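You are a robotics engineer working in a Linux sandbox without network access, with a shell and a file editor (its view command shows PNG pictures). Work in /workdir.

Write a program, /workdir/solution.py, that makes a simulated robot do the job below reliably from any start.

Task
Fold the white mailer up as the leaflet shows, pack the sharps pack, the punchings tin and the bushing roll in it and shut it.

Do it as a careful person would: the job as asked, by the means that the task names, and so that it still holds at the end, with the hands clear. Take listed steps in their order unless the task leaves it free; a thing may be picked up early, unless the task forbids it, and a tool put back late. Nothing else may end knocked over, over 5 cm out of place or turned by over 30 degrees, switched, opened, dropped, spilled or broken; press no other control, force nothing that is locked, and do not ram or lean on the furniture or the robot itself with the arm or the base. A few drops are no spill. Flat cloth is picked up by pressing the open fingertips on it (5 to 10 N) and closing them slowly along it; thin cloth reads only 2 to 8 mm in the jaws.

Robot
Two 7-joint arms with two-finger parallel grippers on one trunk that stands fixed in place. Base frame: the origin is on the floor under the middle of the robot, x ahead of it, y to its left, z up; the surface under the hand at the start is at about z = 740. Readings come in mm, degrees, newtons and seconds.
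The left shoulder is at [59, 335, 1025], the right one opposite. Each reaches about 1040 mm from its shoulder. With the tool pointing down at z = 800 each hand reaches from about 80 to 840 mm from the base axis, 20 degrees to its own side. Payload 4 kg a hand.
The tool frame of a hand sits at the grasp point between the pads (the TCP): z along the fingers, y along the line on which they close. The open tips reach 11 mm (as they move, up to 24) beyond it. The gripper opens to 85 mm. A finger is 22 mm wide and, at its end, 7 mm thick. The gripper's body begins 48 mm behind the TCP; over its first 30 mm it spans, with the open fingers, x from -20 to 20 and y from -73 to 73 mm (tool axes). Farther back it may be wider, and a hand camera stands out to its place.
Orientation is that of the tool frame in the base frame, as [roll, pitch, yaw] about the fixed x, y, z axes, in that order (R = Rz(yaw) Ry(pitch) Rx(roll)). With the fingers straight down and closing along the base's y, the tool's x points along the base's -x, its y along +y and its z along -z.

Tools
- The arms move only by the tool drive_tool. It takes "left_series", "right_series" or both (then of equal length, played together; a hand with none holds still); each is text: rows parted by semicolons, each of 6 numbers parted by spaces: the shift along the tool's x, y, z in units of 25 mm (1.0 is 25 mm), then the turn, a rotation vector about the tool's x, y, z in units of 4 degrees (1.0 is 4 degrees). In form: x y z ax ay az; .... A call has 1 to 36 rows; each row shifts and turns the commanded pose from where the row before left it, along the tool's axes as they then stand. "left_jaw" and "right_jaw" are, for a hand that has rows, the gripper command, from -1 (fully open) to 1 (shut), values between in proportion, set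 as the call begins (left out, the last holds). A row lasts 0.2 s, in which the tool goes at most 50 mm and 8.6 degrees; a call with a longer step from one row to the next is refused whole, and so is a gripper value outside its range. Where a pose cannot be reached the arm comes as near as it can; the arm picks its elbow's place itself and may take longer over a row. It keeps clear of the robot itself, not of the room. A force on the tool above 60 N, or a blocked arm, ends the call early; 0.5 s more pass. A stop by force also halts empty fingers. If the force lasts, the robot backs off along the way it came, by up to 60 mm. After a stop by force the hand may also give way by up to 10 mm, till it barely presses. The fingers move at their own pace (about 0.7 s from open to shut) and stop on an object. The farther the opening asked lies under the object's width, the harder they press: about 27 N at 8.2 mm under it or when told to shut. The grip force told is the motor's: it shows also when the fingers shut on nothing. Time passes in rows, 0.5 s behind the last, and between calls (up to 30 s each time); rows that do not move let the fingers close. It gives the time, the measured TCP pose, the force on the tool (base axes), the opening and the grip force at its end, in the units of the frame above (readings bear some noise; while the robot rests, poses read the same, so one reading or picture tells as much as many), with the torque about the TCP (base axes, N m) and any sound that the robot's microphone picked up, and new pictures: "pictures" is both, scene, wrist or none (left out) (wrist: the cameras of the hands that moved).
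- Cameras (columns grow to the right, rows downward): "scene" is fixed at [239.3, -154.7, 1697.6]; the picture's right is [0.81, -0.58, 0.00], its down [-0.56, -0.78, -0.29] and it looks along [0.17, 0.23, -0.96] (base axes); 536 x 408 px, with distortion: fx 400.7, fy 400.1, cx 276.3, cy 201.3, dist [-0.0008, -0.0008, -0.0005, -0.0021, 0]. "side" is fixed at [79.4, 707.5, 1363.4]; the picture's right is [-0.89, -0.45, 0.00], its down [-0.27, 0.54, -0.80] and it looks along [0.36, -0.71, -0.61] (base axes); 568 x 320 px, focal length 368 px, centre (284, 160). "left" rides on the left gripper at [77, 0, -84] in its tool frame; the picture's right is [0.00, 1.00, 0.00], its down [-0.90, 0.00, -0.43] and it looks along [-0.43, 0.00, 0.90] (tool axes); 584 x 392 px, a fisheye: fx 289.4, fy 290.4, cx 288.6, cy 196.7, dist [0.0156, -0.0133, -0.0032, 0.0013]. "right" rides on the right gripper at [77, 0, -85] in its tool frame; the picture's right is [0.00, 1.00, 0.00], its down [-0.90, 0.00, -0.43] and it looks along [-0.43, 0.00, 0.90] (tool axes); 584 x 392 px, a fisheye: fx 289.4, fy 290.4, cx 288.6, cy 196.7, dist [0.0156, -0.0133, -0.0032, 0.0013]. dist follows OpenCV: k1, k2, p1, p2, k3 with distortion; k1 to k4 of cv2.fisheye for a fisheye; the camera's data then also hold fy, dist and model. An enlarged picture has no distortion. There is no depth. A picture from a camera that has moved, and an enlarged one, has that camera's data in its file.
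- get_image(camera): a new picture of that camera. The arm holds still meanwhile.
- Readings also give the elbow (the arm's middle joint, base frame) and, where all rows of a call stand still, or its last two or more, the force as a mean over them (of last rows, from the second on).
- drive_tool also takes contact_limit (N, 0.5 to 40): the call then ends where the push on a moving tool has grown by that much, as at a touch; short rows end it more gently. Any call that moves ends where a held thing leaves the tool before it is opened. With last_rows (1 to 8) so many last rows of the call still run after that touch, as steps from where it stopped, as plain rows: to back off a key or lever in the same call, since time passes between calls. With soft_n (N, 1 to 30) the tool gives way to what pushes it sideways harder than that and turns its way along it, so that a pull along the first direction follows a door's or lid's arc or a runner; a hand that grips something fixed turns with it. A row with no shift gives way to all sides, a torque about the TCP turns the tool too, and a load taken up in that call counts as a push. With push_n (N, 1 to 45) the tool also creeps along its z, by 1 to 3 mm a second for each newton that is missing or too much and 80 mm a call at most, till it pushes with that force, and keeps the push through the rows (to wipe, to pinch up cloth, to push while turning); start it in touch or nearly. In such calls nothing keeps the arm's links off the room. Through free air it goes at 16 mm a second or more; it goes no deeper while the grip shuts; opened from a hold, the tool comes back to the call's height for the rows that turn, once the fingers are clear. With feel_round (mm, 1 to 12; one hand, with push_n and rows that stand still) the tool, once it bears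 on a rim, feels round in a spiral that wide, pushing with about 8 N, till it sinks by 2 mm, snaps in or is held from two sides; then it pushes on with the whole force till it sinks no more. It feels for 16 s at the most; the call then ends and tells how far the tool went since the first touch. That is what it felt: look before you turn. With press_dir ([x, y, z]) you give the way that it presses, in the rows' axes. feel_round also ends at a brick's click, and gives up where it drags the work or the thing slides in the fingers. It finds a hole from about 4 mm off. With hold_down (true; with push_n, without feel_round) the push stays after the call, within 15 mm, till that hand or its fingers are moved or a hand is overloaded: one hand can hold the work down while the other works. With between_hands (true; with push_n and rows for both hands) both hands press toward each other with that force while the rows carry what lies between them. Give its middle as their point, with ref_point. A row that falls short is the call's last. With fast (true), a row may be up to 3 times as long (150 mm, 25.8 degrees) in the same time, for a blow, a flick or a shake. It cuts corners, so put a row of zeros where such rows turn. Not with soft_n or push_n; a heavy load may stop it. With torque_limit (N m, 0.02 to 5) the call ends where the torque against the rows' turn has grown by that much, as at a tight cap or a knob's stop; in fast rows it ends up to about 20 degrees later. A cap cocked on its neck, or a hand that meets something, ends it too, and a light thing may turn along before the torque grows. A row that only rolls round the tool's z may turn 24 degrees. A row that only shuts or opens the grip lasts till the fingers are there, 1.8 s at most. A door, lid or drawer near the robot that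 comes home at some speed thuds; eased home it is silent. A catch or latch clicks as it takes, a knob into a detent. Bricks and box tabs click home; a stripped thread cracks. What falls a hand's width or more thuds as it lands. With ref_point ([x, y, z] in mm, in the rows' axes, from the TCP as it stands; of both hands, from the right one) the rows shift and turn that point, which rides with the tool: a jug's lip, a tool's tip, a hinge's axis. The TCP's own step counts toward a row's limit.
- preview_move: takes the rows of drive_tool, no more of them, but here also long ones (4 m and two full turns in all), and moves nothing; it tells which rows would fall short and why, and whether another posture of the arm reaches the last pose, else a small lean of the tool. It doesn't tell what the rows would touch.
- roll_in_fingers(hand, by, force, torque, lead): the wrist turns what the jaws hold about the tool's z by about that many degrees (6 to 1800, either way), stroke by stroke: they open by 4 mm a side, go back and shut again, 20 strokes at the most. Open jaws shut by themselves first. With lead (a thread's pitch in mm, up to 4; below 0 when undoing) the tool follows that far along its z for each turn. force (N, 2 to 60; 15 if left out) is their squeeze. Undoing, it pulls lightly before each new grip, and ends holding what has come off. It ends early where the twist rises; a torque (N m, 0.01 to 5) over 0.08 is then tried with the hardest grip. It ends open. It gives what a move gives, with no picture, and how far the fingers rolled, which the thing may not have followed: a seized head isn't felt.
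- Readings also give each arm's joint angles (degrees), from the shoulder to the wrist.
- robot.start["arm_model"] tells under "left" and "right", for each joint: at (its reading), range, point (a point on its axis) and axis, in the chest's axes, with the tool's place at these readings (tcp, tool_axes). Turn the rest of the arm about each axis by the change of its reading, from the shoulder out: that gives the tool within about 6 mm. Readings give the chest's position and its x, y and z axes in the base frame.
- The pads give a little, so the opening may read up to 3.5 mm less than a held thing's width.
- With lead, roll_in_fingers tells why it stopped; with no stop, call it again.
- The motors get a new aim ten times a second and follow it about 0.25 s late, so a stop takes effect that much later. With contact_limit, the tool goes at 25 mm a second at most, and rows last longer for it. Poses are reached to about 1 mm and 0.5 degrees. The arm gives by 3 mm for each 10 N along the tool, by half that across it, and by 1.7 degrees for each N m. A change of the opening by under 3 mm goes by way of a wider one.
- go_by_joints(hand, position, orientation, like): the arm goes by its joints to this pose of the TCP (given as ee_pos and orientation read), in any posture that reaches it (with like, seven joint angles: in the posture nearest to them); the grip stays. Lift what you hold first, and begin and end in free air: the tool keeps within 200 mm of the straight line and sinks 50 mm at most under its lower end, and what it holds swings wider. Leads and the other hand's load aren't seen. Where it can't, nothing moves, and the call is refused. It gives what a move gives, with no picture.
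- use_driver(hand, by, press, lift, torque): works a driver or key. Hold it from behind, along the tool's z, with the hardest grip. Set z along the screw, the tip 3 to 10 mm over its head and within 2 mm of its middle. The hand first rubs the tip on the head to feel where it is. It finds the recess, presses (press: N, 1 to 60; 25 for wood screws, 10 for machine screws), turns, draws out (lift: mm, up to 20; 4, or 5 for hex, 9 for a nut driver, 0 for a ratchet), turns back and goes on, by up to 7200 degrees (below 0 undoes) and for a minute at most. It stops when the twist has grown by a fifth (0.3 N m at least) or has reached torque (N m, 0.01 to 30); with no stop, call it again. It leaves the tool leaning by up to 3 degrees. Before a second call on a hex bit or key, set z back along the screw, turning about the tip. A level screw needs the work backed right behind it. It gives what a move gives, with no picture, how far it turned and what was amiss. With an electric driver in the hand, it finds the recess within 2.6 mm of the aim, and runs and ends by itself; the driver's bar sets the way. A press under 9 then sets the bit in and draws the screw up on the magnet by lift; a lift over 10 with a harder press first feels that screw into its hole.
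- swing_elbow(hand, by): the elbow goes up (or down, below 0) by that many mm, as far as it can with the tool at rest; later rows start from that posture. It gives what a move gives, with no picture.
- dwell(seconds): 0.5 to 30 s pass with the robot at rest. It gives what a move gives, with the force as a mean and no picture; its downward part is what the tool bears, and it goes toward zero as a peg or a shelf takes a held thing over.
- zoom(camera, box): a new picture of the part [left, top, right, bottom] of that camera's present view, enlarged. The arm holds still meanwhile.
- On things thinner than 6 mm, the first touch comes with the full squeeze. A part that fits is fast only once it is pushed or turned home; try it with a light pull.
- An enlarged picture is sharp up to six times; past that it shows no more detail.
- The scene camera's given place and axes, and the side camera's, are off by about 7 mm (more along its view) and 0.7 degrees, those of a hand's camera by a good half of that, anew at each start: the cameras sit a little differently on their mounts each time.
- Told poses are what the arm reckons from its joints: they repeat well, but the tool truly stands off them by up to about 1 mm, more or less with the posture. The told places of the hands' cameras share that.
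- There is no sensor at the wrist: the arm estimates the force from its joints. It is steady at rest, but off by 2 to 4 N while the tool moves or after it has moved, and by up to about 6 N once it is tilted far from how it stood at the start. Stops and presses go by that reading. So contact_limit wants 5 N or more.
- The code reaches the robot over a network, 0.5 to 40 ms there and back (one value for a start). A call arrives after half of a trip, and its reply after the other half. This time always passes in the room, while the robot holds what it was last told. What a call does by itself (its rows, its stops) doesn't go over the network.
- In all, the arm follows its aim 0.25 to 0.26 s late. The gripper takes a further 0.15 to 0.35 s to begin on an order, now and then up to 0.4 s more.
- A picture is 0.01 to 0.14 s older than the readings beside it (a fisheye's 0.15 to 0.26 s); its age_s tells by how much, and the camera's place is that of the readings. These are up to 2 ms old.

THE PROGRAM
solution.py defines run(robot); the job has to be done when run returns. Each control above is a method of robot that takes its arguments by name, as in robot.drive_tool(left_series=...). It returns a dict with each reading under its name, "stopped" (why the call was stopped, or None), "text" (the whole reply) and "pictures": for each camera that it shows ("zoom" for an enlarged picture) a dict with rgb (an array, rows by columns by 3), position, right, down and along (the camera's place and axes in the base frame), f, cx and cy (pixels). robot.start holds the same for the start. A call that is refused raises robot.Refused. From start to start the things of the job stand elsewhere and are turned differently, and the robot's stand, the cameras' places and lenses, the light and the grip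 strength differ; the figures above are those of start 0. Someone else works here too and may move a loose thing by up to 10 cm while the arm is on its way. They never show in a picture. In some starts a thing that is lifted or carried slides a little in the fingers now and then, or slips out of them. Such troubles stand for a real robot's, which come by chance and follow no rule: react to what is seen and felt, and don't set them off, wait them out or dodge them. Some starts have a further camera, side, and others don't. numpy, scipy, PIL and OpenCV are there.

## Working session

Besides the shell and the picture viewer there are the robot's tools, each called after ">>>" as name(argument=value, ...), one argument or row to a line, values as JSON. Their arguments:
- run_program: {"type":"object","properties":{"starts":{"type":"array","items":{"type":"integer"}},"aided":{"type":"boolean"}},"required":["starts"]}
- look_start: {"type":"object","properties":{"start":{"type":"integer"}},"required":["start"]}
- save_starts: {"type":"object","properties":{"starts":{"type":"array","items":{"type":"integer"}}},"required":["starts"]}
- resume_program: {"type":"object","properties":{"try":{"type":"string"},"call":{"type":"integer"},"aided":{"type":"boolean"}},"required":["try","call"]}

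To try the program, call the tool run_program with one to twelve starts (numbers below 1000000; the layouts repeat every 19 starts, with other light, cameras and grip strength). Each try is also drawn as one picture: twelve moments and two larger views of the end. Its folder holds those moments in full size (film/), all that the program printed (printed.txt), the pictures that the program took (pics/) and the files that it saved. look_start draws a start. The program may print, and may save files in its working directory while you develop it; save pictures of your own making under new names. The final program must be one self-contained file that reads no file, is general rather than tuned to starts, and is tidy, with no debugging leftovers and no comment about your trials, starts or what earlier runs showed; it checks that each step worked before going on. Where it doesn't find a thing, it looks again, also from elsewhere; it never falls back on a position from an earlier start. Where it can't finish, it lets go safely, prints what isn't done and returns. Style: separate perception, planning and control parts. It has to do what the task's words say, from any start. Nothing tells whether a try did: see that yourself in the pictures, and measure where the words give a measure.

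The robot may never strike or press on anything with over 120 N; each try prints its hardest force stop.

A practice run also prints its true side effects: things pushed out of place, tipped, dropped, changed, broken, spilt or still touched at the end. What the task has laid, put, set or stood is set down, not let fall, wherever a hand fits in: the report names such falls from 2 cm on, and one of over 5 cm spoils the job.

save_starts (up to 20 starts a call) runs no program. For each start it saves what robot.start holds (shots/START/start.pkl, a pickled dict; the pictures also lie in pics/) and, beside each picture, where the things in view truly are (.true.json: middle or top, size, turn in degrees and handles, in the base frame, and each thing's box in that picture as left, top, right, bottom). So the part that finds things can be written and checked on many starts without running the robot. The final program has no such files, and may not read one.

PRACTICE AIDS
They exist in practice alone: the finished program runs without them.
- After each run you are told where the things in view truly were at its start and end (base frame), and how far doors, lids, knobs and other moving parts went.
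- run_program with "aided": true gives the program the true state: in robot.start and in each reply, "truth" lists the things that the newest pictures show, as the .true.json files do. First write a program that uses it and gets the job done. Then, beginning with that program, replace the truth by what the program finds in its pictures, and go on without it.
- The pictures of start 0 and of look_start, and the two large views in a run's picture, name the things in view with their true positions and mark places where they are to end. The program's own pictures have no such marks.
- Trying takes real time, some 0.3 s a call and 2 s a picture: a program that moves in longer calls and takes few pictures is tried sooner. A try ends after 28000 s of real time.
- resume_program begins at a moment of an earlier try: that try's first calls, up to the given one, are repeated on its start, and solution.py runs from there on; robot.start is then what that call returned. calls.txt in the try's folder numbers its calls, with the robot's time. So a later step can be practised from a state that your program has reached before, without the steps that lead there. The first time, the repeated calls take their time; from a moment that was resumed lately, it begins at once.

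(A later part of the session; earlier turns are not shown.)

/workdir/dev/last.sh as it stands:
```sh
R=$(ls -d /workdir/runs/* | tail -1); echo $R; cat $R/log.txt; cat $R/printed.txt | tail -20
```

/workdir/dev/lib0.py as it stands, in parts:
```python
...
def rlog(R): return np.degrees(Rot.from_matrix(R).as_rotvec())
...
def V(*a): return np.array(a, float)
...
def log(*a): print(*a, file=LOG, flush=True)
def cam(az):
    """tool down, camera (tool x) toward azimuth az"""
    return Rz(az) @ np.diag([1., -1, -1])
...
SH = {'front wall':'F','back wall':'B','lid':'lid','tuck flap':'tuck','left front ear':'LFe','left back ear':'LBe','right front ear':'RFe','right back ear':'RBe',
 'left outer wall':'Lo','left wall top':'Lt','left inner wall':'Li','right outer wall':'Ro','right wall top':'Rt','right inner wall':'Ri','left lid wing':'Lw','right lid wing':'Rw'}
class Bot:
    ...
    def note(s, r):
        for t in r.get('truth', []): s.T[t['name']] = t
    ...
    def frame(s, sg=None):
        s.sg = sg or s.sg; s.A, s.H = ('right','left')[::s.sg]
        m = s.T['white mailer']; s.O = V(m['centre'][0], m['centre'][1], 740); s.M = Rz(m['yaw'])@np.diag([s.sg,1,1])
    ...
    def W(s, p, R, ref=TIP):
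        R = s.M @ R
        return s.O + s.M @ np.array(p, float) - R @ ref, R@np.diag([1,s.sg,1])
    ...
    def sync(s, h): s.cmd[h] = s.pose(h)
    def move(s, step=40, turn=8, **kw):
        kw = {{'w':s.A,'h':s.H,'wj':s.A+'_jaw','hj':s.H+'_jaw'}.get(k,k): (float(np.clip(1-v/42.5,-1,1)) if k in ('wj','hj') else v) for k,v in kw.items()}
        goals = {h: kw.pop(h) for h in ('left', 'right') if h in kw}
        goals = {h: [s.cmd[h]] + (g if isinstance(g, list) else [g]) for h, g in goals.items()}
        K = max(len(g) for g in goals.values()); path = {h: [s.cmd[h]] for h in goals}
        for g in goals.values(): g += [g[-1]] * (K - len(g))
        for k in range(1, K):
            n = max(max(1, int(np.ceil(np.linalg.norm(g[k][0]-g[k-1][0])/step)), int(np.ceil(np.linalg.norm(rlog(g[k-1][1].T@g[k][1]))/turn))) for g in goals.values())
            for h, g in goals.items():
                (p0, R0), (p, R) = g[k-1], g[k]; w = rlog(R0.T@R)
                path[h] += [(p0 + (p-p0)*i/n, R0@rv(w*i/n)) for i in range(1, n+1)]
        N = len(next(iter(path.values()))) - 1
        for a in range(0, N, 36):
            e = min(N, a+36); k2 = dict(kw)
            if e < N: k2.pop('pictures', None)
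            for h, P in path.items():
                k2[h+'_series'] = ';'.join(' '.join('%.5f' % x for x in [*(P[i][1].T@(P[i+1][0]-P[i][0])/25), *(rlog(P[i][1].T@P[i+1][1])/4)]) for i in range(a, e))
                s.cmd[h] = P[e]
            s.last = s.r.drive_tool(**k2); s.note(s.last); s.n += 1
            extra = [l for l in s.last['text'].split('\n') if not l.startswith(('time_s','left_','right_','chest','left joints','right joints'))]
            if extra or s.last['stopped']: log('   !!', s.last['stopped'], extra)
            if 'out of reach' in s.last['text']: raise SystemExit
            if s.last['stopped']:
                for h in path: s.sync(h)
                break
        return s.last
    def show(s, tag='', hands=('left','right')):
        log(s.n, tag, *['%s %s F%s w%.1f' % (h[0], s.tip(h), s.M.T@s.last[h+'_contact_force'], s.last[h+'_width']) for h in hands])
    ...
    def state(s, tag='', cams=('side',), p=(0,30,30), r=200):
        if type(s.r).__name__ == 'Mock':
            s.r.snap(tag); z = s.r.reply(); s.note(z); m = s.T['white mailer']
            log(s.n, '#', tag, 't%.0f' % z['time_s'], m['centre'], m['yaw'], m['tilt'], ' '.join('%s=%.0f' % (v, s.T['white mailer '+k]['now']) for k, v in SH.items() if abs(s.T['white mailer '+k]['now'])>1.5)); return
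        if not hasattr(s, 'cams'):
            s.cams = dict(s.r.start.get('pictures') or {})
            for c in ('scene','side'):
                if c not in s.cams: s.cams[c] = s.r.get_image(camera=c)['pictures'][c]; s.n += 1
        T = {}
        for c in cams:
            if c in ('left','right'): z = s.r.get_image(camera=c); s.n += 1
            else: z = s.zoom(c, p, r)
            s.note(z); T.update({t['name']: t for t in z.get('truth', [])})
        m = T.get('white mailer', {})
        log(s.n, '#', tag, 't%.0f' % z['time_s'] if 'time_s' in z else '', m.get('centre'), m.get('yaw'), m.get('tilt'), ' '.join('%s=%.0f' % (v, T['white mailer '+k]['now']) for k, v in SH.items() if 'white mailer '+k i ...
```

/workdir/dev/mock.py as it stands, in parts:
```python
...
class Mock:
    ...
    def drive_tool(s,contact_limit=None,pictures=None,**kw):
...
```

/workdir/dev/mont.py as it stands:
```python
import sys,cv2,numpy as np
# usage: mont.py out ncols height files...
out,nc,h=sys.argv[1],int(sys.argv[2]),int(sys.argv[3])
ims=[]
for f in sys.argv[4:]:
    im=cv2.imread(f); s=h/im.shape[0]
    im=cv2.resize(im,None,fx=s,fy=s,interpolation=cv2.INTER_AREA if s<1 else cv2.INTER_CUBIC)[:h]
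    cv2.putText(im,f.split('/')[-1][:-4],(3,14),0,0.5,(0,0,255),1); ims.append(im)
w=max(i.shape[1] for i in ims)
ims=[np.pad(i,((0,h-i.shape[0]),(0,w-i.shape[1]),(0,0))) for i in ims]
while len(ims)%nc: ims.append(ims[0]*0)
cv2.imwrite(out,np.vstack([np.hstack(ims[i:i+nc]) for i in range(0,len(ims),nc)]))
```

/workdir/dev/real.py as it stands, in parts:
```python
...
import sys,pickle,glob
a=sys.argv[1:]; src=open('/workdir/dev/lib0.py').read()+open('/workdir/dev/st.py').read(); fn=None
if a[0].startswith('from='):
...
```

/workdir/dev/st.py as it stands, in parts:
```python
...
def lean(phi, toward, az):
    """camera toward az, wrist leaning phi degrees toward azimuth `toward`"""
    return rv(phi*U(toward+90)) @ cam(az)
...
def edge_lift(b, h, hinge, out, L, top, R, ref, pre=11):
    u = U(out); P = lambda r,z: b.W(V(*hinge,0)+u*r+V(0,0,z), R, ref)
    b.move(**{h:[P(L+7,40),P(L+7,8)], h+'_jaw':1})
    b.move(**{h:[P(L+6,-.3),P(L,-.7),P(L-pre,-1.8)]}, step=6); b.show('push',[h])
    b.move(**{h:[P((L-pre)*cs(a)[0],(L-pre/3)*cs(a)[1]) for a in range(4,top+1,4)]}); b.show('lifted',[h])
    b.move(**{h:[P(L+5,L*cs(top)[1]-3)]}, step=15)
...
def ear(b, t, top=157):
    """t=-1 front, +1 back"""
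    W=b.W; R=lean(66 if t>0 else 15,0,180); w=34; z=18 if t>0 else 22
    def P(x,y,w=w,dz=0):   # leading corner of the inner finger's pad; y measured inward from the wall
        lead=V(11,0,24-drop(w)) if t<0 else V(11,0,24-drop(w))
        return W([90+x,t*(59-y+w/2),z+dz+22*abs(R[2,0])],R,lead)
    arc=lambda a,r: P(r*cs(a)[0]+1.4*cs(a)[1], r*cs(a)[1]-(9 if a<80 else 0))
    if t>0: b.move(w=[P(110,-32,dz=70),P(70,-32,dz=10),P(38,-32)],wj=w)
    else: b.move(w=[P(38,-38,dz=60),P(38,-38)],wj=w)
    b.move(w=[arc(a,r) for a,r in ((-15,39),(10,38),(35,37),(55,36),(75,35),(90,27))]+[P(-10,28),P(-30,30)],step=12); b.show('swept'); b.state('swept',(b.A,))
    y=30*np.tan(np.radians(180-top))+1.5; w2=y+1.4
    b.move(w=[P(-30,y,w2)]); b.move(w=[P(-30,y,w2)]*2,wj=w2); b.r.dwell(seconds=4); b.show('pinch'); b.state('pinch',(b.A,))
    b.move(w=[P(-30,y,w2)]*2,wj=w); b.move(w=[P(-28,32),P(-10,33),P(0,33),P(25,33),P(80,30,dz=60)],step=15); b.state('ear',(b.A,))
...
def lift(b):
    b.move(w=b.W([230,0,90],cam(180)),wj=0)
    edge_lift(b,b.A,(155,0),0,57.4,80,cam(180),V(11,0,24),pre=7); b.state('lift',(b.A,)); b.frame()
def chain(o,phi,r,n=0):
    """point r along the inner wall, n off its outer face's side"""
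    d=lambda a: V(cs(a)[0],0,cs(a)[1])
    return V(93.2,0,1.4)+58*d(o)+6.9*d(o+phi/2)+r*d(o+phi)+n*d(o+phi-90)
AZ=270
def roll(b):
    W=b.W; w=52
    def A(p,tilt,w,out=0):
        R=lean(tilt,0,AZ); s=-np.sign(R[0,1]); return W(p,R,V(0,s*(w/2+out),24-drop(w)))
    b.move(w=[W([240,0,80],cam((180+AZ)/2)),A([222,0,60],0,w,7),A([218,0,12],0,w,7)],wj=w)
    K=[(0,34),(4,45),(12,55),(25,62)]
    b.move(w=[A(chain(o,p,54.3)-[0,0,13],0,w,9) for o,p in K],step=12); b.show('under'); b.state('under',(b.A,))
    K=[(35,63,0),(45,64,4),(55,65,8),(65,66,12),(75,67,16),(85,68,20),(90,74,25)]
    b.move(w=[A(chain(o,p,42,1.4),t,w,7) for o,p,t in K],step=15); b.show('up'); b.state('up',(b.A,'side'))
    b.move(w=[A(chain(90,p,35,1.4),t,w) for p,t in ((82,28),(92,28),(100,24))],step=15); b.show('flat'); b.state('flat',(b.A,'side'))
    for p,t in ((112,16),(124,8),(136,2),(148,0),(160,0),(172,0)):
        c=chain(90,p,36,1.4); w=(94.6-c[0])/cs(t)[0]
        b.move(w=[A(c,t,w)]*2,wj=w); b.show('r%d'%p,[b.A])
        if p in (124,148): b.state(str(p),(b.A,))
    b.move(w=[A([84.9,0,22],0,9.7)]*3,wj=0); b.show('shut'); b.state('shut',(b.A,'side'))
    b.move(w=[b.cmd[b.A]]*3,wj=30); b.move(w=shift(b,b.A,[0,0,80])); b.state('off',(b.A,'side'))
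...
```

>>> resume_program(
  try="018_start1",
  call=36,
  aided=true,
)

```text
start 1: the program ran to its end; ended at 225 s after 112 calls; force stops 0; side effects: spares mailer is still touched; picture: runs/019_start1/film.png
truly, at the start (base frame, mm): white mailer middle [436.0, 151.0, 741.0], turned -84.0 degrees; sharps pack middle [722.0, -103.0, 748.0], turned 150.0 degrees; white mailer inside top [440.0, 151.0, 743.0], turned -84.0 degrees; punchings tin middle [446.0, -136.0, 749.0], turned -146.0 degrees; bushing roll middle [598.0, -12.0, 748.0], turned -139.0 degrees; white mailer left back ear middle [509.0, 275.0, 741.0], turned to 0.0 degrees (shut 90.0, open 0.0); white mailer back wall middle [523.0, 160.0, 741.0], turned to -0.0 degrees (shut 90.0, open 0.0); white mailer left outer wall middle [422.0, 273.0, 741.0], turned to -0.0 degrees (shut 90.0, open 0.0); white mailer left lid wing middle [599.0, 272.0, 741.0], turned to 0.0 degrees (shut 90.0, open 0.0); white mailer left wall top middle [419.0, 305.0, 741.0], turned to 0.0 degrees (shut 90.0, open 0.0); white mailer lid middle [609.0, 170.0, 741.0], turned to -0.0 degrees (shut 90.0, open 0.0); white mailer left inner wall middle [416.0, 336.0, 741.0], turned to 0.0 degrees (shut 90.0, open 0.0); care kit case middle [517.0, -295.0, 754.0], turned -90.0 degrees; white mailer left front ear middle [337.0, 257.0, 741.0], turned to -0.0 degrees (shut 90.0, open 0.0); white mailer front wall middle [348.0, 141.0, 741.0], turned to 0.0 degrees (shut 90.0, open 0.0); white mailer right back ear middle [534.0, 45.0, 741.0], turned to 0.0 degrees (shut 90.0, open 0.0)
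truly, at the end (base frame, mm): white mailer middle [441.0, 184.0, 741.0], turned -96.0 degrees; sharps pack middle [722.0, -103.0, 748.0], turned 150.0 degrees; white mailer inside top [445.0, 183.0, 743.0], turned -96.0 degrees; punchings tin middle [446.0, -136.0, 749.0], turned -146.0 degrees; bushing roll middle [598.0, -12.0, 748.0], turned -139.0 degrees; white mailer front wall middle [380.0, 190.0, 770.0], turned to 85.8 degrees (shut 90.0, open 0.0); white mailer back wall middle [503.0, 177.0, 770.0], turned to 83.3 degrees (shut 90.0, open 0.0); white mailer right outer wall middle [429.0, 62.0, 742.0], turned to 0.8 degrees (shut 90.0, open 0.0); white mailer left lid wing middle [550.0, 277.0, 848.0], turned to 1.3 degrees (shut 90.0, open 0.0); white mailer right back ear middle [490.0, 62.0, 769.0], turned to 1.8 degrees (shut 90.0, open 0.0); white mailer right front ear middle [361.0, 76.0, 769.0], turned to -17.2 degrees (shut 90.0, open 0.0); white mailer left front ear middle [415.0, 280.0, 771.0], turned to 82.2 degrees (shut 90.0, open 0.0); white mailer lid middle [539.0, 174.0, 846.0], turned to -28.0 degrees (shut 90.0, open 0.0); white mailer right wall top middle [425.0, 30.0, 742.0], turned to -0.1 degrees (shut 90.0, open 0.0); white mailer left back ear middle [519.0, 292.0, 768.0], turned to -11.3 degrees (shut 90.0, open 0.0); white mailer left outer wall middle [453.0, 306.0, 742.0], turned to 0.2 degrees (shut 90.0, open 0.0)
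truly, parts that move: white mailer left back ear turns from 90 (shut) to 0 (open) degrees: 0 at the start, -19.1 to 0.1 on the way, -11.3 at the end; white mailer back wall turns from 90 (shut) to 0 (open) degrees: -0 at the start, -0 to 150.1 on the way, 83.3 at the end; white mailer left outer wall turns from 90 (shut) to 0 (open) degrees: -0 at the start, -0 to 0.6 on the way, 0.2 at the end; white mailer left lid wing turns from 90 (shut) to 0 (open) degrees: 0 at the start, 0 to 4.1 on the way, 1.3 at the end; white mailer left wall top turns from 90 (shut) to 0 (open) degrees: 0 at the start, 0 to 0.2 on the way, 0.1 at the end; white mailer lid turns from 90 (shut) to 0 (open) degrees: -0 at the start, -57.6 to 4.2 on the way, -28 at the end; white mailer left inner wall turns from 90 (shut) to 0 (open) degrees: 0 at the start, 0 to 0 on the way, -0 at the end; white mailer left front ear turns from 90 (shut) to 0 (open) degrees: -0 at the start, -36.3 to 154 on the way, 82.2 at the end
```

```bash
cd /workdir && sh dev/last.sh | tail -n +10
```

```text
17 # 146  [434.0, 151.0, 741.0] -84.0 0 F=88 B=150 lid=-58 LFe=-16 RFe=-16 RBe=-41
22 # off  [434.0, 151.0, 741.0] -84.0 0 F=88 B=83 lid=-31 LFe=-16 LBe=-19 RFe=-16 RBe=-19 Rw=12
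== back 59 t 98.3 [[20, 38, -22, 131, 93, 24, 43], [-32, 105, -88, 79, 21, 53, 57]]
29 hold l [-14.8   0.2   7.5] F[-0.3 -1.1 35.9] w0.0
30 # held  [434.0, 151.0, 741.0] -84.0 0 F=88 B=82 lid=-31 LFe=-16 LBe=-19 RBe=-19 Rw=12
32 swept l [-19.2   0.9   7.6] F[-8.5 -0.7 37.1] w0.0 r [77.2 54.6 34.4] F[20.1 -0.1 12.3] w41.2
33 # swept  [436.0, 157.0, 741.0] -80.0 0 F=88 B=94 LFe=-16 LBe=-19 RFe=-16 RBe=11 Rw=12
   !! stopped in row 1 (right hand): the held thing left the tool; the commanded pose is now the measured one ['stopped in row 1 (right hand): the held thing left the tool; the commanded pose is now the measured one']
35 pinch l [-20.3   0.8   8.1] F[-1.7 -2.9  3.2] w0.0 r [71.1 59.9 36. ] F[10.2  0.8 19.5] w35.1
36 # pinch  [433.0, 162.0, 742.0] -79.0 0 F=87 B=92 lid=-31 LFe=-16 LBe=-19 RBe=4 Rw=12
   !! stopped in row 2 (right hand): the held thing left the tool; the commanded pose is now the measured one ['stopped in row 2 (right hand): the held thing left the tool; the commanded pose is now the measured one']
39 # ear  [439.0, 167.0, 741.0] -89.0 0 F=87 B=83 lid=-31 LFe=-16 LBe=-19 RBe=2 Rw=12
42 swept l [-20.2   1.3   8.3] F[-0.9 -0.9  2.4] w0.0 r [ 68.8 -47.   21.9] F[-0.1  0.3 -0.5] w33.6
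43 # swept  [441.0, 183.0, 741.0] -94.0 0 F=82 B=80 lid=-31 LFe=-16 LBe=-19 RFe=-18 RBe=2
45 pinch l [-20.2   1.3   8.3] F[-1.  -1.1  2.2] w0.0 r [ 69.3 -53.2  23.1] F[-1.5  1.1 -0.7] w15.7
46 # pinch  [440.0, 183.0, 741.0] -95.0 0 F=79 B=80 lid=-31 LFe=-16 LBe=-19 RFe=-17 RBe=2
49 # ear  [440.0, 183.0, 741.0] -95.0 0 F=79 B=80 lid=-31 LFe=-16 LBe=-19 RFe=-17 RBe=2
== earsR 88 t 145.1 [[-30, 51, -42, 124, 10, 10, 76], [-7, 46, -59, 109, 42, 41, 25]]
58 hold r [-13.9   0.3   7.7] F[-1.3 -1.1 34.8] w0.0
59 # held  [440.0, 184.0, 741.0] -95.0 0 F=79 B=80 lid=-31 LFe=-16 RFe=-17 RBe=2 Rw=12
61 swept l [ 75.8 -42.2  39.8] F[ 2.4 -1.2 -0.9] w33.9 r [-14.9   0.5   7.7] F[-0.4 -1.8 33.8] w0.0
62 # swept  [440.0, 184.0, 741.0] -95.0 0 F=92 B=80 LFe=128 LBe=-19 RFe=-17 RBe=2
64 pinch l [ 75.7 -49.7  40.3] F[ 0.  -2.1  3.2] w15.1 r [-14.9   0.5   7.7] F[-0.3 -1.2 33.5] w0.0
65 # pinch  [440.0, 184.0, 741.0] -95.0 0 F=95 B=80 LFe=154 LBe=-19 RFe=-17 RBe=2
68 # ear  [441.0, 184.0, 741.0] -96.0 0 F=88 B=80 lid=-31 LFe=90 RFe=-17 RBe=2
70 swept l [71.3 51.2 43.4] F[ 4.5 -1.1 -1.3] w33.9 r [-14.8   0.6   7.8] F[ 1.1 -0.2 33.9] w0.0
71 # swept  [441.0, 184.0, 741.0] -96.0 0 F=88 B=89 LFe=90 LBe=-7 RFe=-17 RBe=2 Lw=3
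73 pinch l [70.1 57.1 45.3] F[ 0.1 -1.3  1.1] w15.9 r [-14.8   0.6   7.8] F[ 1.5  0.3 33.1] w0.0
74 # pinch  [441.0, 184.0, 741.0] -96.0 0 F=88 B=93 lid=-28 LFe=90 LBe=-11 RFe=-17 RBe=2 Lw=2
77 # ear  [441.0, 184.0, 741.0] -96.0 0 F=88 B=83 lid=-28 LFe=90 LBe=-11 RFe=-17 RBe=2
== earsL 118 t 191.7 [[-62, 79, -60, 77, 2, 77, 114], [18, 57, -39, 98, 48, 12, 5]]
80 push l [221.6   4.3  15. ] F[ 0.4 -0.7  1.3] w0.0
81 lifted l [178.8   3.4  71.3] F[ 0.3 -0.6  1.3] w0.0
83 # lift  [441.0, 184.0, 741.0] -96.0 0 F=88 B=83 lid=-28 LFe=90 RFe=-17 RBe=2
== liftL 124 t 203.4 [[-38, 37, -38, 110, 32, 44, 78], [18, 57, -39, 98, 48, 12, 5]]
85 under l [191.7   3.2  86.6] F[-0.3 -2.4 -0.2] w52.5 r [-14.8  -0.2   7.8] F[ 0.4  0.1 33.6] w0.0
86 # under  [441.0, 184.0, 741.0] -96.0 0 F=88 B=83 lid=-28 LFe=90 LBe=-11 RFe=-17 RBe=2
87 up l [81.6  3.2 77.5] F[ 0.6 -2.   0.4] w52.5 r [-14.8  -0.2   7.8] F[ 0.1 -0.2 33.1] w0.0
89 # up  [441.0, 184.0, 741.0] -96.0 0 F=88 B=83 lid=-28 LFe=90 LBe=-11 RFe=-17 RBe=2
90 flat l [80.8  3.1 61.5] F[-0.7 -1.1  0.2] w52.5 r [-14.8  -0.2   7.8] F[ 1.2 -1.  32.4] w0.0
92 # flat  [441.0, 184.0, 741.0] -96.0 0 F=88 B=83 LFe=90 LBe=-11 RFe=-17 RBe=2
93 r112 l [77.8  3.5 59.6] F[ 0.5 -1.3 -0.2] w42.3
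94 r124 l [80.   2.9 55.6] F[0.2 0.5 0. ] w38.3
95 # 124  [441.0, 184.0, 741.0] -96.0 0 F=88 B=83 lid=-28 LFe=90 LBe=-11 RFe=-17 RBe=2
96 r136 l [82.4  3.2 51.6] F[ 0.2 -0.2  1.3] w33.6
97 r148 l [84.9  4.1 47.8] F[-0.7 -1.   0.5] w28.4
98 # 148  [441.0, 184.0, 741.0] -96.0 0 F=88 B=83 LFe=90 LBe=-11 RFe=-17 RBe=2
99 r160 l [88.1  3.6 43.7] F[-0.6 -0.   1.8] w21.5
100 r172 l [92.3  3.6 40.3] F[-0.8 -0.   1. ] w15.1
101 shut l [94.5  3.5 38.9] F[ 0.2 -0.1  0.8] w0.0 r [-14.9  -0.2   7.8] F[ 1.8 -0.2 32.6] w0.0
103 # shut  [441.0, 184.0, 741.0] -96.0 0 F=86 B=83 LFe=82 LBe=-11 RFe=-17 RBe=2
107 # off  [441.0, 184.0, 741.0] -96.0 0 F=86 B=83 lid=-28 LFe=82 LBe=-11 RFe=-17 RBe=2
== rollL 148 t 224.9 [[-33, 38, -62, 110, 42, 56, 137], [18, 57, -39, 98, 48, 12, 5]]
```

```bash
cd /workdir
python - <<'E'
s=open('dev/lib0.py').read()
i=s.index("        for a in range(0, N, 36):"); j=s.index("    def show")
s=s[:i]+'''        a = 0
        while a < N:
            e = min(N, a+36); k2 = dict(kw); keep = dict(s.cmd)
            for h, P in path.items():
                Q = [s.cmd[h]]+P[a+1:e+1]
                k2[h+'_series'] = ';'.join(' '.join('%.5f' % x for x in [*(Q[i][1].T@(Q[i+1][0]-Q[i][0])/25), *(rlog(Q[i][1].T@Q[i+1][1])/4)]) for i in range(len(Q)-1))
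                s.cmd[h] = P[e]
            s.last = s.r.drive_tool(**k2); s.note(s.last); s.n += 1
            extra = [l for l in s.last['text'].split('\\n') if not l.startswith(('time_s','left_','right_','chest','left joints','right joints'))]
            if extra: log('   !!', extra)
            if 'out of reach' in s.last['text']: raise SystemExit
            if s.last['stopped']:
                for h in ('left','right'): s.sync(h)
                if 'held thing' not in s.last['stopped']: log('STOP',s.last['stopped']); raise SystemExit
                e = a+int(s.last['stopped'].split('row ')[1].split()[0])
                s.move(**{h: path[h][e] if h in path else keep[h] for h in ('left','right')}, step=8)
            a = e
        return s.last
'''+s[j:]
open('dev/lib0.py','w').write(s)
s=open('dev/st.py').read()
s=s.replace("[P(110,-32,dz=70),P(70,-32,dz=10),P(38,-32)]","[P(110,-48,dz=70),P(70,-48,dz=10),P(36,-48)]").replace("[P(38,-38,dz=60),P(38,-38)]","[P(38,-46,dz=60),P(38,-46)]")
open('dev/st.py','w').write(s)
E
python dev/real.py from=019:back earsR earsL liftL rollL
```

```text
resume 019_start1 call 59
```

>>> resume_program(
  try="019_start1",
  call=59,
  aided=true,
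)

```text
start 1: the program ran to its end; ended at 222 s after 89 calls; force stops 0; side effects: spares mailer is still touched; picture: runs/020_start1/film.png
truly, at the start (base frame, mm): white mailer middle [436.0, 151.0, 741.0], turned -84.0 degrees; sharps pack middle [722.0, -103.0, 748.0], turned 150.0 degrees; white mailer inside top [440.0, 151.0, 743.0], turned -84.0 degrees; punchings tin middle [446.0, -136.0, 749.0], turned -146.0 degrees; bushing roll middle [598.0, -12.0, 748.0], turned -139.0 degrees; white mailer left back ear middle [509.0, 275.0, 741.0], turned to 0.0 degrees (shut 90.0, open 0.0); white mailer back wall middle [523.0, 160.0, 741.0], turned to -0.0 degrees (shut 90.0, open 0.0); white mailer left outer wall middle [422.0, 273.0, 741.0], turned to -0.0 degrees (shut 90.0, open 0.0); white mailer left lid wing middle [599.0, 272.0, 741.0], turned to 0.0 degrees (shut 90.0, open 0.0); white mailer left wall top middle [419.0, 305.0, 741.0], turned to 0.0 degrees (shut 90.0, open 0.0); white mailer lid middle [609.0, 170.0, 741.0], turned to -0.0 degrees (shut 90.0, open 0.0); white mailer left inner wall middle [416.0, 336.0, 741.0], turned to 0.0 degrees (shut 90.0, open 0.0); care kit case middle [517.0, -295.0, 754.0], turned -90.0 degrees; white mailer left front ear middle [337.0, 257.0, 741.0], turned to -0.0 degrees (shut 90.0, open 0.0); white mailer front wall middle [348.0, 141.0, 741.0], turned to 0.0 degrees (shut 90.0, open 0.0); white mailer right back ear middle [534.0, 45.0, 741.0], turned to 0.0 degrees (shut 90.0, open 0.0)
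truly, at the end (base frame, mm): white mailer middle [434.0, 150.0, 741.0], turned -84.0 degrees; sharps pack middle [722.0, -103.0, 748.0], turned 150.0 degrees; white mailer inside top [438.0, 150.0, 743.0], turned -84.0 degrees; punchings tin middle [446.0, -136.0, 749.0], turned -146.0 degrees; bushing roll middle [598.0, -12.0, 748.0], turned -139.0 degrees; white mailer front wall middle [375.0, 144.0, 770.0], turned to 88.1 degrees (shut 90.0, open 0.0); white mailer back wall middle [496.0, 156.0, 770.0], turned to 83.1 degrees (shut 90.0, open 0.0); white mailer right back ear middle [480.0, 65.0, 772.0], turned to 92.2 degrees (shut 90.0, open 0.0); white mailer right front ear middle [410.0, 57.0, 770.0], turned to 90.2 degrees (shut 90.0, open 0.0); white mailer right outer wall middle [447.0, 28.0, 742.0], turned to 0.8 degrees (shut 90.0, open 0.0); white mailer left back ear middle [461.0, 243.0, 772.0], turned to 90.4 degrees (shut 90.0, open 0.0); white mailer left front ear middle [391.0, 236.0, 770.0], turned to 90.4 degrees (shut 90.0, open 0.0); white mailer left lid wing middle [525.0, 263.0, 845.0], turned to 0.2 degrees (shut 90.0, open 0.0); white mailer right wall top middle [450.0, -4.0, 742.0], turned to -0.1 degrees (shut 90.0, open 0.0); white mailer left outer wall middle [422.0, 272.0, 742.0], turned to 0.1 degrees (shut 90.0, open 0.0); white mailer lid middle [535.0, 160.0, 844.0], turned to -31.3 degrees (shut 90.0, open 0.0)
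truly, parts that move: white mailer left back ear turns from 90 (shut) to 0 (open) degrees: 0 at the start, -19.1 to 155.1 on the way, 90.4 at the end; white mailer back wall turns from 90 (shut) to 0 (open) degrees: -0 at the start, -0 to 150.1 on the way, 83.1 at the end; white mailer left outer wall turns from 90 (shut) to 0 (open) degrees: -0 at the start, -0.1 to 0.1 on the way, 0.1 at the end; white mailer left lid wing turns from 90 (shut) to 0 (open) degrees: 0 at the start, 0 to 0.3 on the way, 0.2 at the end; white mailer left wall top turns from 90 (shut) to 0 (open) degrees: 0 at the start, -0.1 to 5.1 on the way, -0.1 at the end; white mailer lid turns from 90 (shut) to 0 (open) degrees: -0 at the start, -57.6 to 4.2 on the way, -31.3 at the end; white mailer left inner wall turns from 90 (shut) to 0 (open) degrees: 0 at the start, 0 to 77.6 on the way, 36.4 at the end; white mailer left front ear turns from 90 (shut) to 0 (open) degrees: -0 at the start, -16.1 to 156.5 on the way, 90.4 at the end
```

```bash
cd /workdir && sh dev/last.sh
```

```text
/workdir/runs/020_start1
7 hold l [-14.6  -0.2   7.6] F[-0.9 -0.7 38. ] w0.0
8 # held  [434.0, 151.0, 741.0] -84.0 0 F=88 B=82 lid=-31 LFe=-16 LBe=-19 RBe=-19 Rw=12
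10 swept l [-14.6  -0.2   7.7] F[-0.7 -1.3 37.2] w0.0 r [65.6 46.3 28.1] F[ 2.4 -0.1  0.1] w33.9
11 # swept  [434.0, 151.0, 741.0] -84.0 0 F=88 B=85 LFe=-16 LBe=-19 RFe=-16 RBe=132 Rw=12
13 pinch l [-14.6  -0.2   7.6] F[-1.2 -1.3 37.4] w0.0 r [66.3 52.8 28. ] F[-0.4  0.5  0.4] w13.6
14 # pinch  [434.0, 151.0, 741.0] -84.0 0 F=88 B=90 lid=-31 LFe=-16 LBe=-19 RBe=158 Rw=12
17 # ear  [434.0, 151.0, 741.0] -84.0 0 F=88 B=83 lid=-31 LFe=-16 LBe=-19 RBe=92 Rw=12
20 swept l [-14.6  -0.2   7.7] F[-1.5 -0.8 38.2] w0.0 r [ 70.9 -46.   23.2] F[-0.2  0.5 -0.1] w34.5
21 # swept  [434.0, 151.0, 741.0] -84.0 0 F=88 B=83 lid=-31 LFe=-16 LBe=-19 RFe=134 RBe=92
23 pinch l [-14.6  -0.2   7.6] F[-1.4 -0.8 38.3] w0.0 r [ 71.6 -52.7  24.6] F[ 0.4 -0.3  0. ] w15.9
24 # pinch  [434.0, 151.0, 741.0] -84.0 0 F=92 B=83 lid=-31 LFe=-16 LBe=-19 RFe=155 RBe=92
27 # ear  [434.0, 151.0, 741.0] -84.0 0 F=88 B=83 lid=-31 LFe=-16 LBe=-19 RFe=90 RBe=92
== earsR 88 t 142.4 [[-30, 51, -42, 124, 10, 9, 76], [-7, 46, -60, 109, 42, 41, 24]]
36 hold r [-17.1   1.    8. ] F[ 1.7 -0.9 33.2] w0.0
37 # held  [434.0, 151.0, 741.0] -84.0 0 F=88 B=83 lid=-31 LFe=-16 RFe=90 RBe=92 Rw=12
39 swept l [ 70.2 -45.3  24. ] F[ 1.2 -0.8  0.3] w33.9 r [-17.1   1.    8. ] F[-0.  -0.9 33.4] w0.0
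40 # swept  [434.0, 151.0, 741.0] -84.0 0 F=88 B=83 LFe=136 LBe=-19 RFe=90 RBe=92
42 pinch l [ 70.2 -52.5  24.8] F[ 0.6 -0.2  1.1] w16.5 r [-17.1   1.    8. ] F[-0.  -0.8 33.6] w0.0
43 # pinch  [434.0, 151.0, 741.0] -84.0 0 F=90 B=83 lid=-31 LFe=156 LBe=-19 RFe=90 RBe=92
46 # ear  [434.0, 152.0, 741.0] -84.0 0 F=88 B=83 lid=-31 LFe=91 RFe=90 RBe=92
48 swept l [63.8 46.5 27.4] F[ 1.5 -0.6  0. ] w34.8 r [-16.9   1.1   8. ] F[ 0.9 -0.4 33.6] w0.0
49 # swept  [434.0, 152.0, 741.0] -84.0 0 F=88 B=86 LFe=91 LBe=133 RFe=90 RBe=92
51 pinch l [65.2 53.2 27.8] F[ 1.7 -0.7  1.2] w15.9 r [-16.9   1.1   8. ] F[ 1.4 -0.3 33.5] w0.0
52 # pinch  [434.0, 152.0, 741.0] -84.0 0 F=88 B=89 lid=-31 LFe=91 LBe=155 RFe=90 RBe=92
55 # ear  [434.0, 152.0, 741.0] -84.0 0 F=88 B=84 LFe=91 LBe=90 RFe=90 RBe=92
== earsL 118 t 188.3 [[-73, 78, -61, 98, 2, 57, 112], [7, 63, -51, 97, 48, 22, 22]]
58 push l [224.8   0.9   0.1] F[17.8 -1.2  8.1] w0.0
59 lifted l [175.2   0.1  56.6] F[ 3.8 -2.2  9.3] w0.0
61 # lift  [434.0, 150.0, 741.0] -84.0 0 F=88 B=83 lid=-31 LFe=91 LBe=90 RFe=90 RBe=92 Li=36
== liftL 124 t 199.4 [[-31, 32, -31, 121, 29, 34, 63], [7, 63, -51, 97, 48, 22, 22]]
63 under l [186.1   0.4  68. ] F[ 0.8 -0.8  0.6] w51.9 r [-17.8   1.2   7.9] F[-1.7 -1.6 35.1] w0.0
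64 # under  [434.0, 150.0, 741.0] -84.0 0 F=88 B=83 LFe=91 LBe=90 RFe=90 RBe=92 Li=36
65 up l [76.7  0.7 60.4] F[ 0.7 -1.7  0.8] w51.9 r [-17.6   1.2   7.9] F[-1.7 -1.5 36.1] w0.0
67 # up  [434.0, 150.0, 741.0] -84.0 0 F=88 B=83 LFe=91 LBe=90 RFe=90 RBe=92 Li=36
68 flat l [75.6 -0.  44.4] F[ 0.4 -0.3  0.7] w51.9 r [-17.7   1.2   7.9] F[-1.4 -1.7 33.5] w0.0
70 # flat  [434.0, 150.0, 741.0] -84.0 0 F=88 B=83 LFe=91 LBe=90 RFe=90 RBe=92 Li=36
71 r112 l [73.9  0.5 42.8] F[-0.2 -1.2 -0.6] w43.2
72 r124 l [75.2  0.3 39.3] F[ 0.5 -2.8  0.2] w39.1
73 # 124  [434.0, 150.0, 741.0] -84.0 0 F=88 B=83 LFe=91 LBe=90 RFe=90 RBe=92 Li=36
74 r136 l [77.4  0.8 35.1] F[-1.2 -1.2  0. ] w33.9
75 r148 l [79.7  0.8 30.7] F[-0.5 -1.6  0.4] w28.1
76 # 148  [434.0, 150.0, 741.0] -84.0 0 F=88 B=83 LFe=91 LBe=90 RFe=90 RBe=92 Li=36
77 r160 l [83.4 -0.  26.1] F[-0.7 -0.5  1.7] w22.0
78 r172 l [86.4  0.3 23.4] F[-0.5 -0.8  1.8] w15.1
79 shut l [89.3  0.5 21.7] F[-0.6  1.4  2.1] w3.2 r [-17.5   1.2   7.9] F[-0.2 -1.5 34.5] w0.0
81 # shut  [434.0, 150.0, 741.0] -84.0 0 F=88 B=83 LFe=91 LBe=91 RFe=90 RBe=92 Li=36
85 # off  [434.0, 150.0, 741.0] -84.0 0 F=88 B=83 lid=-31 LFe=90 LBe=90 RFe=90 RBe=92
== rollL 148 t 221.6 [[-24, 35, -55, 114, 38, 50, 123], [7, 63, -51, 97, 48, 22, 23]]
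```

```bash
cd /workdir
python - <<'E'
s=open('dev/st.py').read()
s=s.replace("edge_lift(b,b.A,(155,0),0,57.4,80,cam(180),V(11,0,24),pre=7)","edge_lift(b,b.A,(93.2,0),0,119.2,68,cam(180),V(11,0,24),pre=5)")
i=s.index("    b.move(w=[W([240,0,80]"); j=s.index("    b.move(w=[A(chain(90,p,35,1.4)")
s=s[:i]+'''    b.move(w=[W([240,0,100],lean(15,0,(180+AZ)/2)),A([222,0,70],30,w,7),A([215,0,48],30,w,7)],wj=w)
    b.move(w=[A(chain(o,0,54.3)-[7,0,12],30,w,8) for o in (30,40,50,60)],step=12); b.show('under'); b.state('under',(b.A,))
    K=[(70,0,30),(80,2,30),(90,5,30),(90,20,30),(90,35,30),(90,50,30),(90,65,30)]
    b.move(w=[A(chain(o,p,40,1.4),t,w,7) for o,p,t in K],step=15); b.show('up'); b.state('up',(b.A,'side'))
'''+s[j:]
open('dev/st.py','w').write(s)
s=open('dev/lib0.py').read()
s=s.replace("        T = {}\n","        T = {}; p = V(*p)*[s.sg*s.sg,1,1]\n")
open('dev/lib0.py','w').write(s)
E
python dev/real.py from=020:earsL liftL rollL
```

```text
resume 020_start1 call 118
```

>>> resume_program(
  try="020_start1",
  call=118,
  aided=true,
)

```text
start 1: the program ran to its end; ended at 220 s after 30 calls; force stops 0; side effects: spares mailer is still touched; picture: runs/021_start1/film.png
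truly, at the start (base frame, mm): white mailer middle [436.0, 151.0, 741.0], turned -84.0 degrees; sharps pack middle [722.0, -103.0, 748.0], turned 150.0 degrees; white mailer inside top [440.0, 151.0, 743.0], turned -84.0 degrees; punchings tin middle [446.0, -136.0, 749.0], turned -146.0 degrees; bushing roll middle [598.0, -12.0, 748.0], turned -139.0 degrees; white mailer left back ear middle [509.0, 275.0, 741.0], turned to 0.0 degrees (shut 90.0, open 0.0); white mailer back wall middle [523.0, 160.0, 741.0], turned to -0.0 degrees (shut 90.0, open 0.0); white mailer left outer wall middle [422.0, 273.0, 741.0], turned to -0.0 degrees (shut 90.0, open 0.0); white mailer left lid wing middle [599.0, 272.0, 741.0], turned to 0.0 degrees (shut 90.0, open 0.0); white mailer left wall top middle [419.0, 305.0, 741.0], turned to 0.0 degrees (shut 90.0, open 0.0); white mailer lid middle [609.0, 170.0, 741.0], turned to -0.0 degrees (shut 90.0, open 0.0); white mailer left inner wall middle [416.0, 336.0, 741.0], turned to 0.0 degrees (shut 90.0, open 0.0); care kit case middle [517.0, -295.0, 754.0], turned -90.0 degrees; white mailer left front ear middle [337.0, 257.0, 741.0], turned to -0.0 degrees (shut 90.0, open 0.0); white mailer front wall middle [348.0, 141.0, 741.0], turned to 0.0 degrees (shut 90.0, open 0.0); white mailer right back ear middle [534.0, 45.0, 741.0], turned to 0.0 degrees (shut 90.0, open 0.0)
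truly, at the end (base frame, mm): white mailer middle [434.0, 151.0, 741.0], turned -84.0 degrees; sharps pack middle [722.0, -103.0, 748.0], turned 150.0 degrees; white mailer inside top [438.0, 152.0, 743.0], turned -84.0 degrees; punchings tin middle [446.0, -136.0, 749.0], turned -146.0 degrees; bushing roll middle [598.0, -12.0, 748.0], turned -139.0 degrees; white mailer front wall middle [374.0, 145.0, 770.0], turned to 88.1 degrees (shut 90.0, open 0.0); white mailer back wall middle [496.0, 158.0, 770.0], turned to 83.4 degrees (shut 90.0, open 0.0); white mailer right back ear middle [479.0, 67.0, 772.0], turned to 92.4 degrees (shut 90.0, open 0.0); white mailer right front ear middle [409.0, 59.0, 770.0], turned to 90.3 degrees (shut 90.0, open 0.0); white mailer right outer wall middle [446.0, 30.0, 742.0], turned to 0.1 degrees (shut 90.0, open 0.0); white mailer left back ear middle [461.0, 244.0, 772.0], turned to 90.4 degrees (shut 90.0, open 0.0); white mailer left front ear middle [391.0, 237.0, 770.0], turned to 91.0 degrees (shut 90.0, open 0.0); white mailer left lid wing middle [525.0, 264.0, 845.0], turned to 0.2 degrees (shut 90.0, open 0.0); white mailer right wall top middle [450.0, -3.0, 742.0], turned to -0.0 degrees (shut 90.0, open 0.0); white mailer left outer wall middle [422.0, 273.0, 741.0], turned to 0.0 degrees (shut 90.0, open 0.0); white mailer lid middle [535.0, 162.0, 844.0], turned to -31.5 degrees (shut 90.0, open 0.0)
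truly, parts that move: white mailer left back ear turns from 90 (shut) to 0 (open) degrees: 0 at the start, -19.1 to 155.1 on the way, 90.4 at the end; white mailer back wall turns from 90 (shut) to 0 (open) degrees: -0 at the start, -0 to 89.8 on the way, 83.4 at the end; white mailer left outer wall turns from 90 (shut) to 0 (open) degrees: -0 at the start, -0 to -0 on the way, 0 at the end; white mailer left lid wing turns from 90 (shut) to 0 (open) degrees: 0 at the start, 0 to 0.3 on the way, 0.2 at the end; white mailer left wall top turns from 90 (shut) to 0 (open) degrees: 0 at the start, 0 to 3.2 on the way, 3.2 at the end; white mailer lid turns from 90 (shut) to 0 (open) degrees: -0 at the start, -31.5 to -0 on the way, -31.5 at the end; white mailer left inner wall turns from 90 (shut) to 0 (open) degrees: 0 at the start, -0.4 to 0 on the way, -0.3 at the end; white mailer left front ear turns from 90 (shut) to 0 (open) degrees: -0 at the start, -16.1 to 156.5 on the way, 91 at the end
```

```bash
cd /workdir && sh dev/last.sh
```

```text
/workdir/runs/021_start1
3 push l [224.9   1.1  -0.1] F[14.8 -1.   8.4] w0.0
4 lifted l [147.1   0.6 107.7] F[ 0.1 -1.7  1.9] w0.0
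6 # lift  [434.0, 151.0, 741.0] -84.0 0 F=88 B=84 lid=-32 LFe=91 LBe=90 RFe=90 RBe=92 Rw=12
== liftL 124 t 199.7 [[-36, 25, -36, 118, 22, 43, 70], [7, 63, -51, 97, 48, 22, 22]]
8 under l [173.3  -0.1  71.5] F[ 1.5 -1.7 -0.2] w51.9 r [-17.    1.2   7.8] F[ 0.4 -1.1 34. ] w0.0
9 # under  [434.0, 151.0, 741.0] -84.0 0 F=88 B=84 LFe=91 LBe=90 RFe=90 RBe=92 Lt=3
10 up l [80.  -0.3 63.3] F[-0.2  0.6  1. ] w51.9 r [-17.    1.2   7.8] F[ 0.2 -0.4 34.6] w0.0
12 # up  [434.0, 151.0, 741.0] -84.0 0 F=88 B=83 LFe=91 LBe=90 RFe=90 RBe=92 Lt=3
13 flat l [75.7  0.6 44.5] F[ 0.4 -1.1  0.3] w51.9 r [-17.1   1.2   7.8] F[ 1.1 -0.9 33.7] w0.0
15 # flat  [434.0, 151.0, 741.0] -84.0 0 F=88 B=83 LFe=91 LBe=90 RFe=90 RBe=92 Lt=3
16 r112 l [73.7  0.7 42.4] F[-0.5 -0.4  0.5] w43.2
17 r124 l [75.4  0.7 39.1] F[-0.5 -1.4 -0.7] w39.1
18 # 124  [434.0, 151.0, 741.0] -84.0 0 F=88 B=83 LFe=91 LBe=90 RFe=90 RBe=92 Lt=3
19 r136 l [77.5  0.4 34.5] F[-0.4 -1.   0.3] w33.9
20 r148 l [80.1  0.5 30.3] F[-1.2 -1.2  0.3] w28.1
21 # 148  [434.0, 151.0, 741.0] -84.0 0 F=88 B=83 LFe=91 LBe=90 RFe=90 RBe=92 Lt=3
22 r160 l [84.   0.3 26.1] F[-0.6 -1.4  0.2] w22.0
23 r172 l [86.9  0.4 23.8] F[-0.2 -0.6  1.4] w15.1
24 shut l [89.4  0.5 21.8] F[-0.9  0.4  0.3] w3.2 r [-17.    1.2   7.8] F[ 1.4 -1.  33.3] w0.0
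26 # shut  [434.0, 151.0, 741.0] -84.0 0 F=88 B=83 LFe=91 LBe=91 RFe=90 RBe=92 Lt=3
30 # off  [434.0, 151.0, 741.0] -84.0 0 F=88 B=83 lid=-32 LFe=91 LBe=90 RFe=90 RBe=92
== rollL 148 t 220.2 [[-26, 37, -58, 114, 41, 52, 120], [7, 63, -51, 97, 48, 22, 23]]
```

```bash
cd /workdir && cat >> dev/st.py <<'E'
def x1(b):
    b.frame(-1); h=b.A; b.move(w=b.W([230,0,90],cam(180)),wj=0)
    P=lambda x,z: b.W([x,0,z],cam(180),V(11,0,24))
    b.move(w=[P(219,40),P(219,8)]); b.show('',[h]); b.move(w=[P(218,-.3),P(212,-.7),P(207,-1.8)],step=6); b.show('push',[h])
    for x,z in ((207,3),(207,6),(207,10),(206,15),(205,20),(203,26),(200,33),(195,42),(188,52),(178,62),(165,72),(150,80)):
        b.move(w=P(x,z),step=4); b.show('',[h]); b.state(str((x,z)),(h,))
E
python - <<'E'
s=open('/workdir/dev/lib0.py').read()
i=s.index("        log(s.n, '#', tag, 't%.0f' % z['time_s'] if")
s=s[:i]+'''        old = s.__dict__.setdefault('old', {}); new = {v: round(T['white mailer '+k]['now']) for k, v in SH.items() if 'white mailer '+k in T}; new['P'] = (m.get('centre'), m.get('yaw'), m.get('tilt'))
        log('   #', tag, ' '.join('%s=%s' % kv for kv in new.items() if old.get(kv[0], 0) != kv[1])); old.update(new)
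'''
open('/workdir/dev/lib0.py','w').write(s)
E
python dev/real.py from=020:earsL x1
```

```text
resume 020_start1 call 118
```

>>> resume_program(
  try="020_start1",
  call=118,
  aided=true,
)

```text
start 1: the program ran to its end; ended at 207 s after 27 calls; force stops 0; side effects: spares mailer is still touched; picture: runs/022_start1/film.png
truly, at the start (base frame, mm): white mailer middle [436.0, 151.0, 741.0], turned -84.0 degrees; sharps pack middle [722.0, -103.0, 748.0], turned 150.0 degrees; white mailer inside top [440.0, 151.0, 743.0], turned -84.0 degrees; punchings tin middle [446.0, -136.0, 749.0], turned -146.0 degrees; bushing roll middle [598.0, -12.0, 748.0], turned -139.0 degrees; white mailer left back ear middle [509.0, 275.0, 741.0], turned to 0.0 degrees (shut 90.0, open 0.0); white mailer back wall middle [523.0, 160.0, 741.0], turned to -0.0 degrees (shut 90.0, open 0.0); white mailer left outer wall middle [422.0, 273.0, 741.0], turned to -0.0 degrees (shut 90.0, open 0.0); white mailer left lid wing middle [599.0, 272.0, 741.0], turned to 0.0 degrees (shut 90.0, open 0.0); white mailer left wall top middle [419.0, 305.0, 741.0], turned to 0.0 degrees (shut 90.0, open 0.0); white mailer lid middle [609.0, 170.0, 741.0], turned to -0.0 degrees (shut 90.0, open 0.0); white mailer left inner wall middle [416.0, 336.0, 741.0], turned to 0.0 degrees (shut 90.0, open 0.0); care kit case middle [517.0, -295.0, 754.0], turned -90.0 degrees; white mailer left front ear middle [337.0, 257.0, 741.0], turned to -0.0 degrees (shut 90.0, open 0.0); white mailer front wall middle [348.0, 141.0, 741.0], turned to 0.0 degrees (shut 90.0, open 0.0); white mailer right back ear middle [534.0, 45.0, 741.0], turned to 0.0 degrees (shut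 90.0, open 0.0)
truly, at the end (base frame, mm): white mailer middle [434.0, 151.0, 741.0], turned -84.0 degrees; sharps pack middle [722.0, -103.0, 748.0], turned 150.0 degrees; white mailer inside top [438.0, 152.0, 743.0], turned -84.0 degrees; punchings tin middle [446.0, -136.0, 749.0], turned -146.0 degrees; bushing roll middle [598.0, -12.0, 748.0], turned -139.0 degrees; white mailer front wall middle [374.0, 145.0, 770.0], turned to 88.2 degrees (shut 90.0, open 0.0); white mailer back wall middle [496.0, 157.0, 770.0], turned to 83.5 degrees (shut 90.0, open 0.0); white mailer right back ear middle [479.0, 66.0, 772.0], turned to 92.4 degrees (shut 90.0, open 0.0); white mailer right front ear middle [409.0, 58.0, 770.0], turned to 90.3 degrees (shut 90.0, open 0.0); white mailer right outer wall middle [446.0, 29.0, 742.0], turned to 0.1 degrees (shut 90.0, open 0.0); white mailer left inner wall middle [415.0, 336.0, 747.0], turned to 12.7 degrees (shut 90.0, open 0.0); white mailer left wall top middle [418.0, 305.0, 742.0], turned to -1.6 degrees (shut 90.0, open 0.0); white mailer left back ear middle [461.0, 244.0, 772.0], turned to 90.4 degrees (shut 90.0, open 0.0); white mailer left front ear middle [391.0, 237.0, 770.0], turned to 91.0 degrees (shut 90.0, open 0.0); white mailer left outer wall middle [422.0, 273.0, 742.0], turned to 0.3 degrees (shut 90.0, open 0.0); white mailer left lid wing middle [525.0, 264.0, 845.0], turned to 0.2 degrees (shut 90.0, open 0.0)
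truly, parts that move: white mailer left back ear turns from 90 (shut) to 0 (open) degrees: 0 at the start, 0 to 90.4 on the way, 90.4 at the end; white mailer back wall turns from 90 (shut) to 0 (open) degrees: -0 at the start, -0 to 83.5 on the way, 83.5 at the end; white mailer left outer wall turns from 90 (shut) to 0 (open) degrees: -0 at the start, -0 to 0.5 on the way, 0.3 at the end; white mailer left lid wing turns from 90 (shut) to 0 (open) degrees: 0 at the start, 0 to 0.2 on the way, 0.2 at the end; white mailer left wall top turns from 90 (shut) to 0 (open) degrees: 0 at the start, -1.6 to 14.9 on the way, -1.6 at the end; white mailer lid turns from 90 (shut) to 0 (open) degrees: -0 at the start, -31.5 to -0 on the way, -31.5 at the end; white mailer left inner wall turns from 90 (shut) to 0 (open) degrees: 0 at the start, 0 to 31 on the way, 12.7 at the end; white mailer left front ear turns from 90 (shut) to 0 (open) degrees: -0 at the start, -0 to 91 on the way, 91 at the end
```

```bash
cd /workdir && sh dev/last.sh; python dev/mont.py dev/v.png 4 300 $(ls runs/022*/pics/*left.png | tail -12)
```

```text
/workdir/runs/022_start1
2  l [229.    0.1   7.5] F[ 0.2 -2.1  1.8] w0.0
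3 push l [224.7   0.8   0. ] F[14.7 -0.3  7.2] w0.0
4  l [224.5   0.7   2.4] F[12.8  1.2 -0.2] w0.0
   # (207, 3) F=88 B=84 LFe=91 LBe=90 RFe=90 RBe=92 Lt=1 Li=1 P=([434.0, 151.0, 741.0], -84.0, 0)
6  l [224.2   0.7   4.9] F[11.9  0.2 -0.3] w0.0
   # (207, 6) Lt=2 Li=2
8  l [223.7   0.5   9.2] F[10.9  0.   1.6] w0.0
   # (207, 10) Lt=4 Li=4
10  l [222.8   0.5  14.4] F[12.   0.2  2.1] w0.0
   # (206, 15) Lt=7 Li=7
12  l [221.    0.7  19.7] F[11.3 -0.2  2.3] w0.0
   # (205, 20) Lt=10 Li=10
14  l [218.9   0.5  26.1] F[10.8 -0.1  1.3] w0.0
   # (203, 26) Lt=13 Li=13
16  l [214.9   0.5  33.1] F[10.4 -0.7  2.6] w0.0
   # (200, 33) Lt=15 Li=19
18  l [207.5   0.6  42. ] F[7.2 0.9 2.7] w0.0
   # (195, 42) Li=31
20  l [196.9   0.1  50.6] F[ 0.6 -0.9  0.9] w0.0
   # (188, 52) Lt=-2 Li=13
22  l [187.8   0.9  61. ] F[ 1.6 -1.1  0.3] w0.0
   # (178, 62) 
24  l [174.5   0.3  71.3] F[ 1.6 -1.4  0. ] w0.0
   # (165, 72) 
26  l [159.6   0.1  79.4] F[ 0.1 -1.4  0.1] w0.0
   # (150, 80) 
== x1 145 t 206.9 [[-22, 29, -34, 119, 25, 39, 56], [7, 63, -51, 97, 48, 22, 22]]
```

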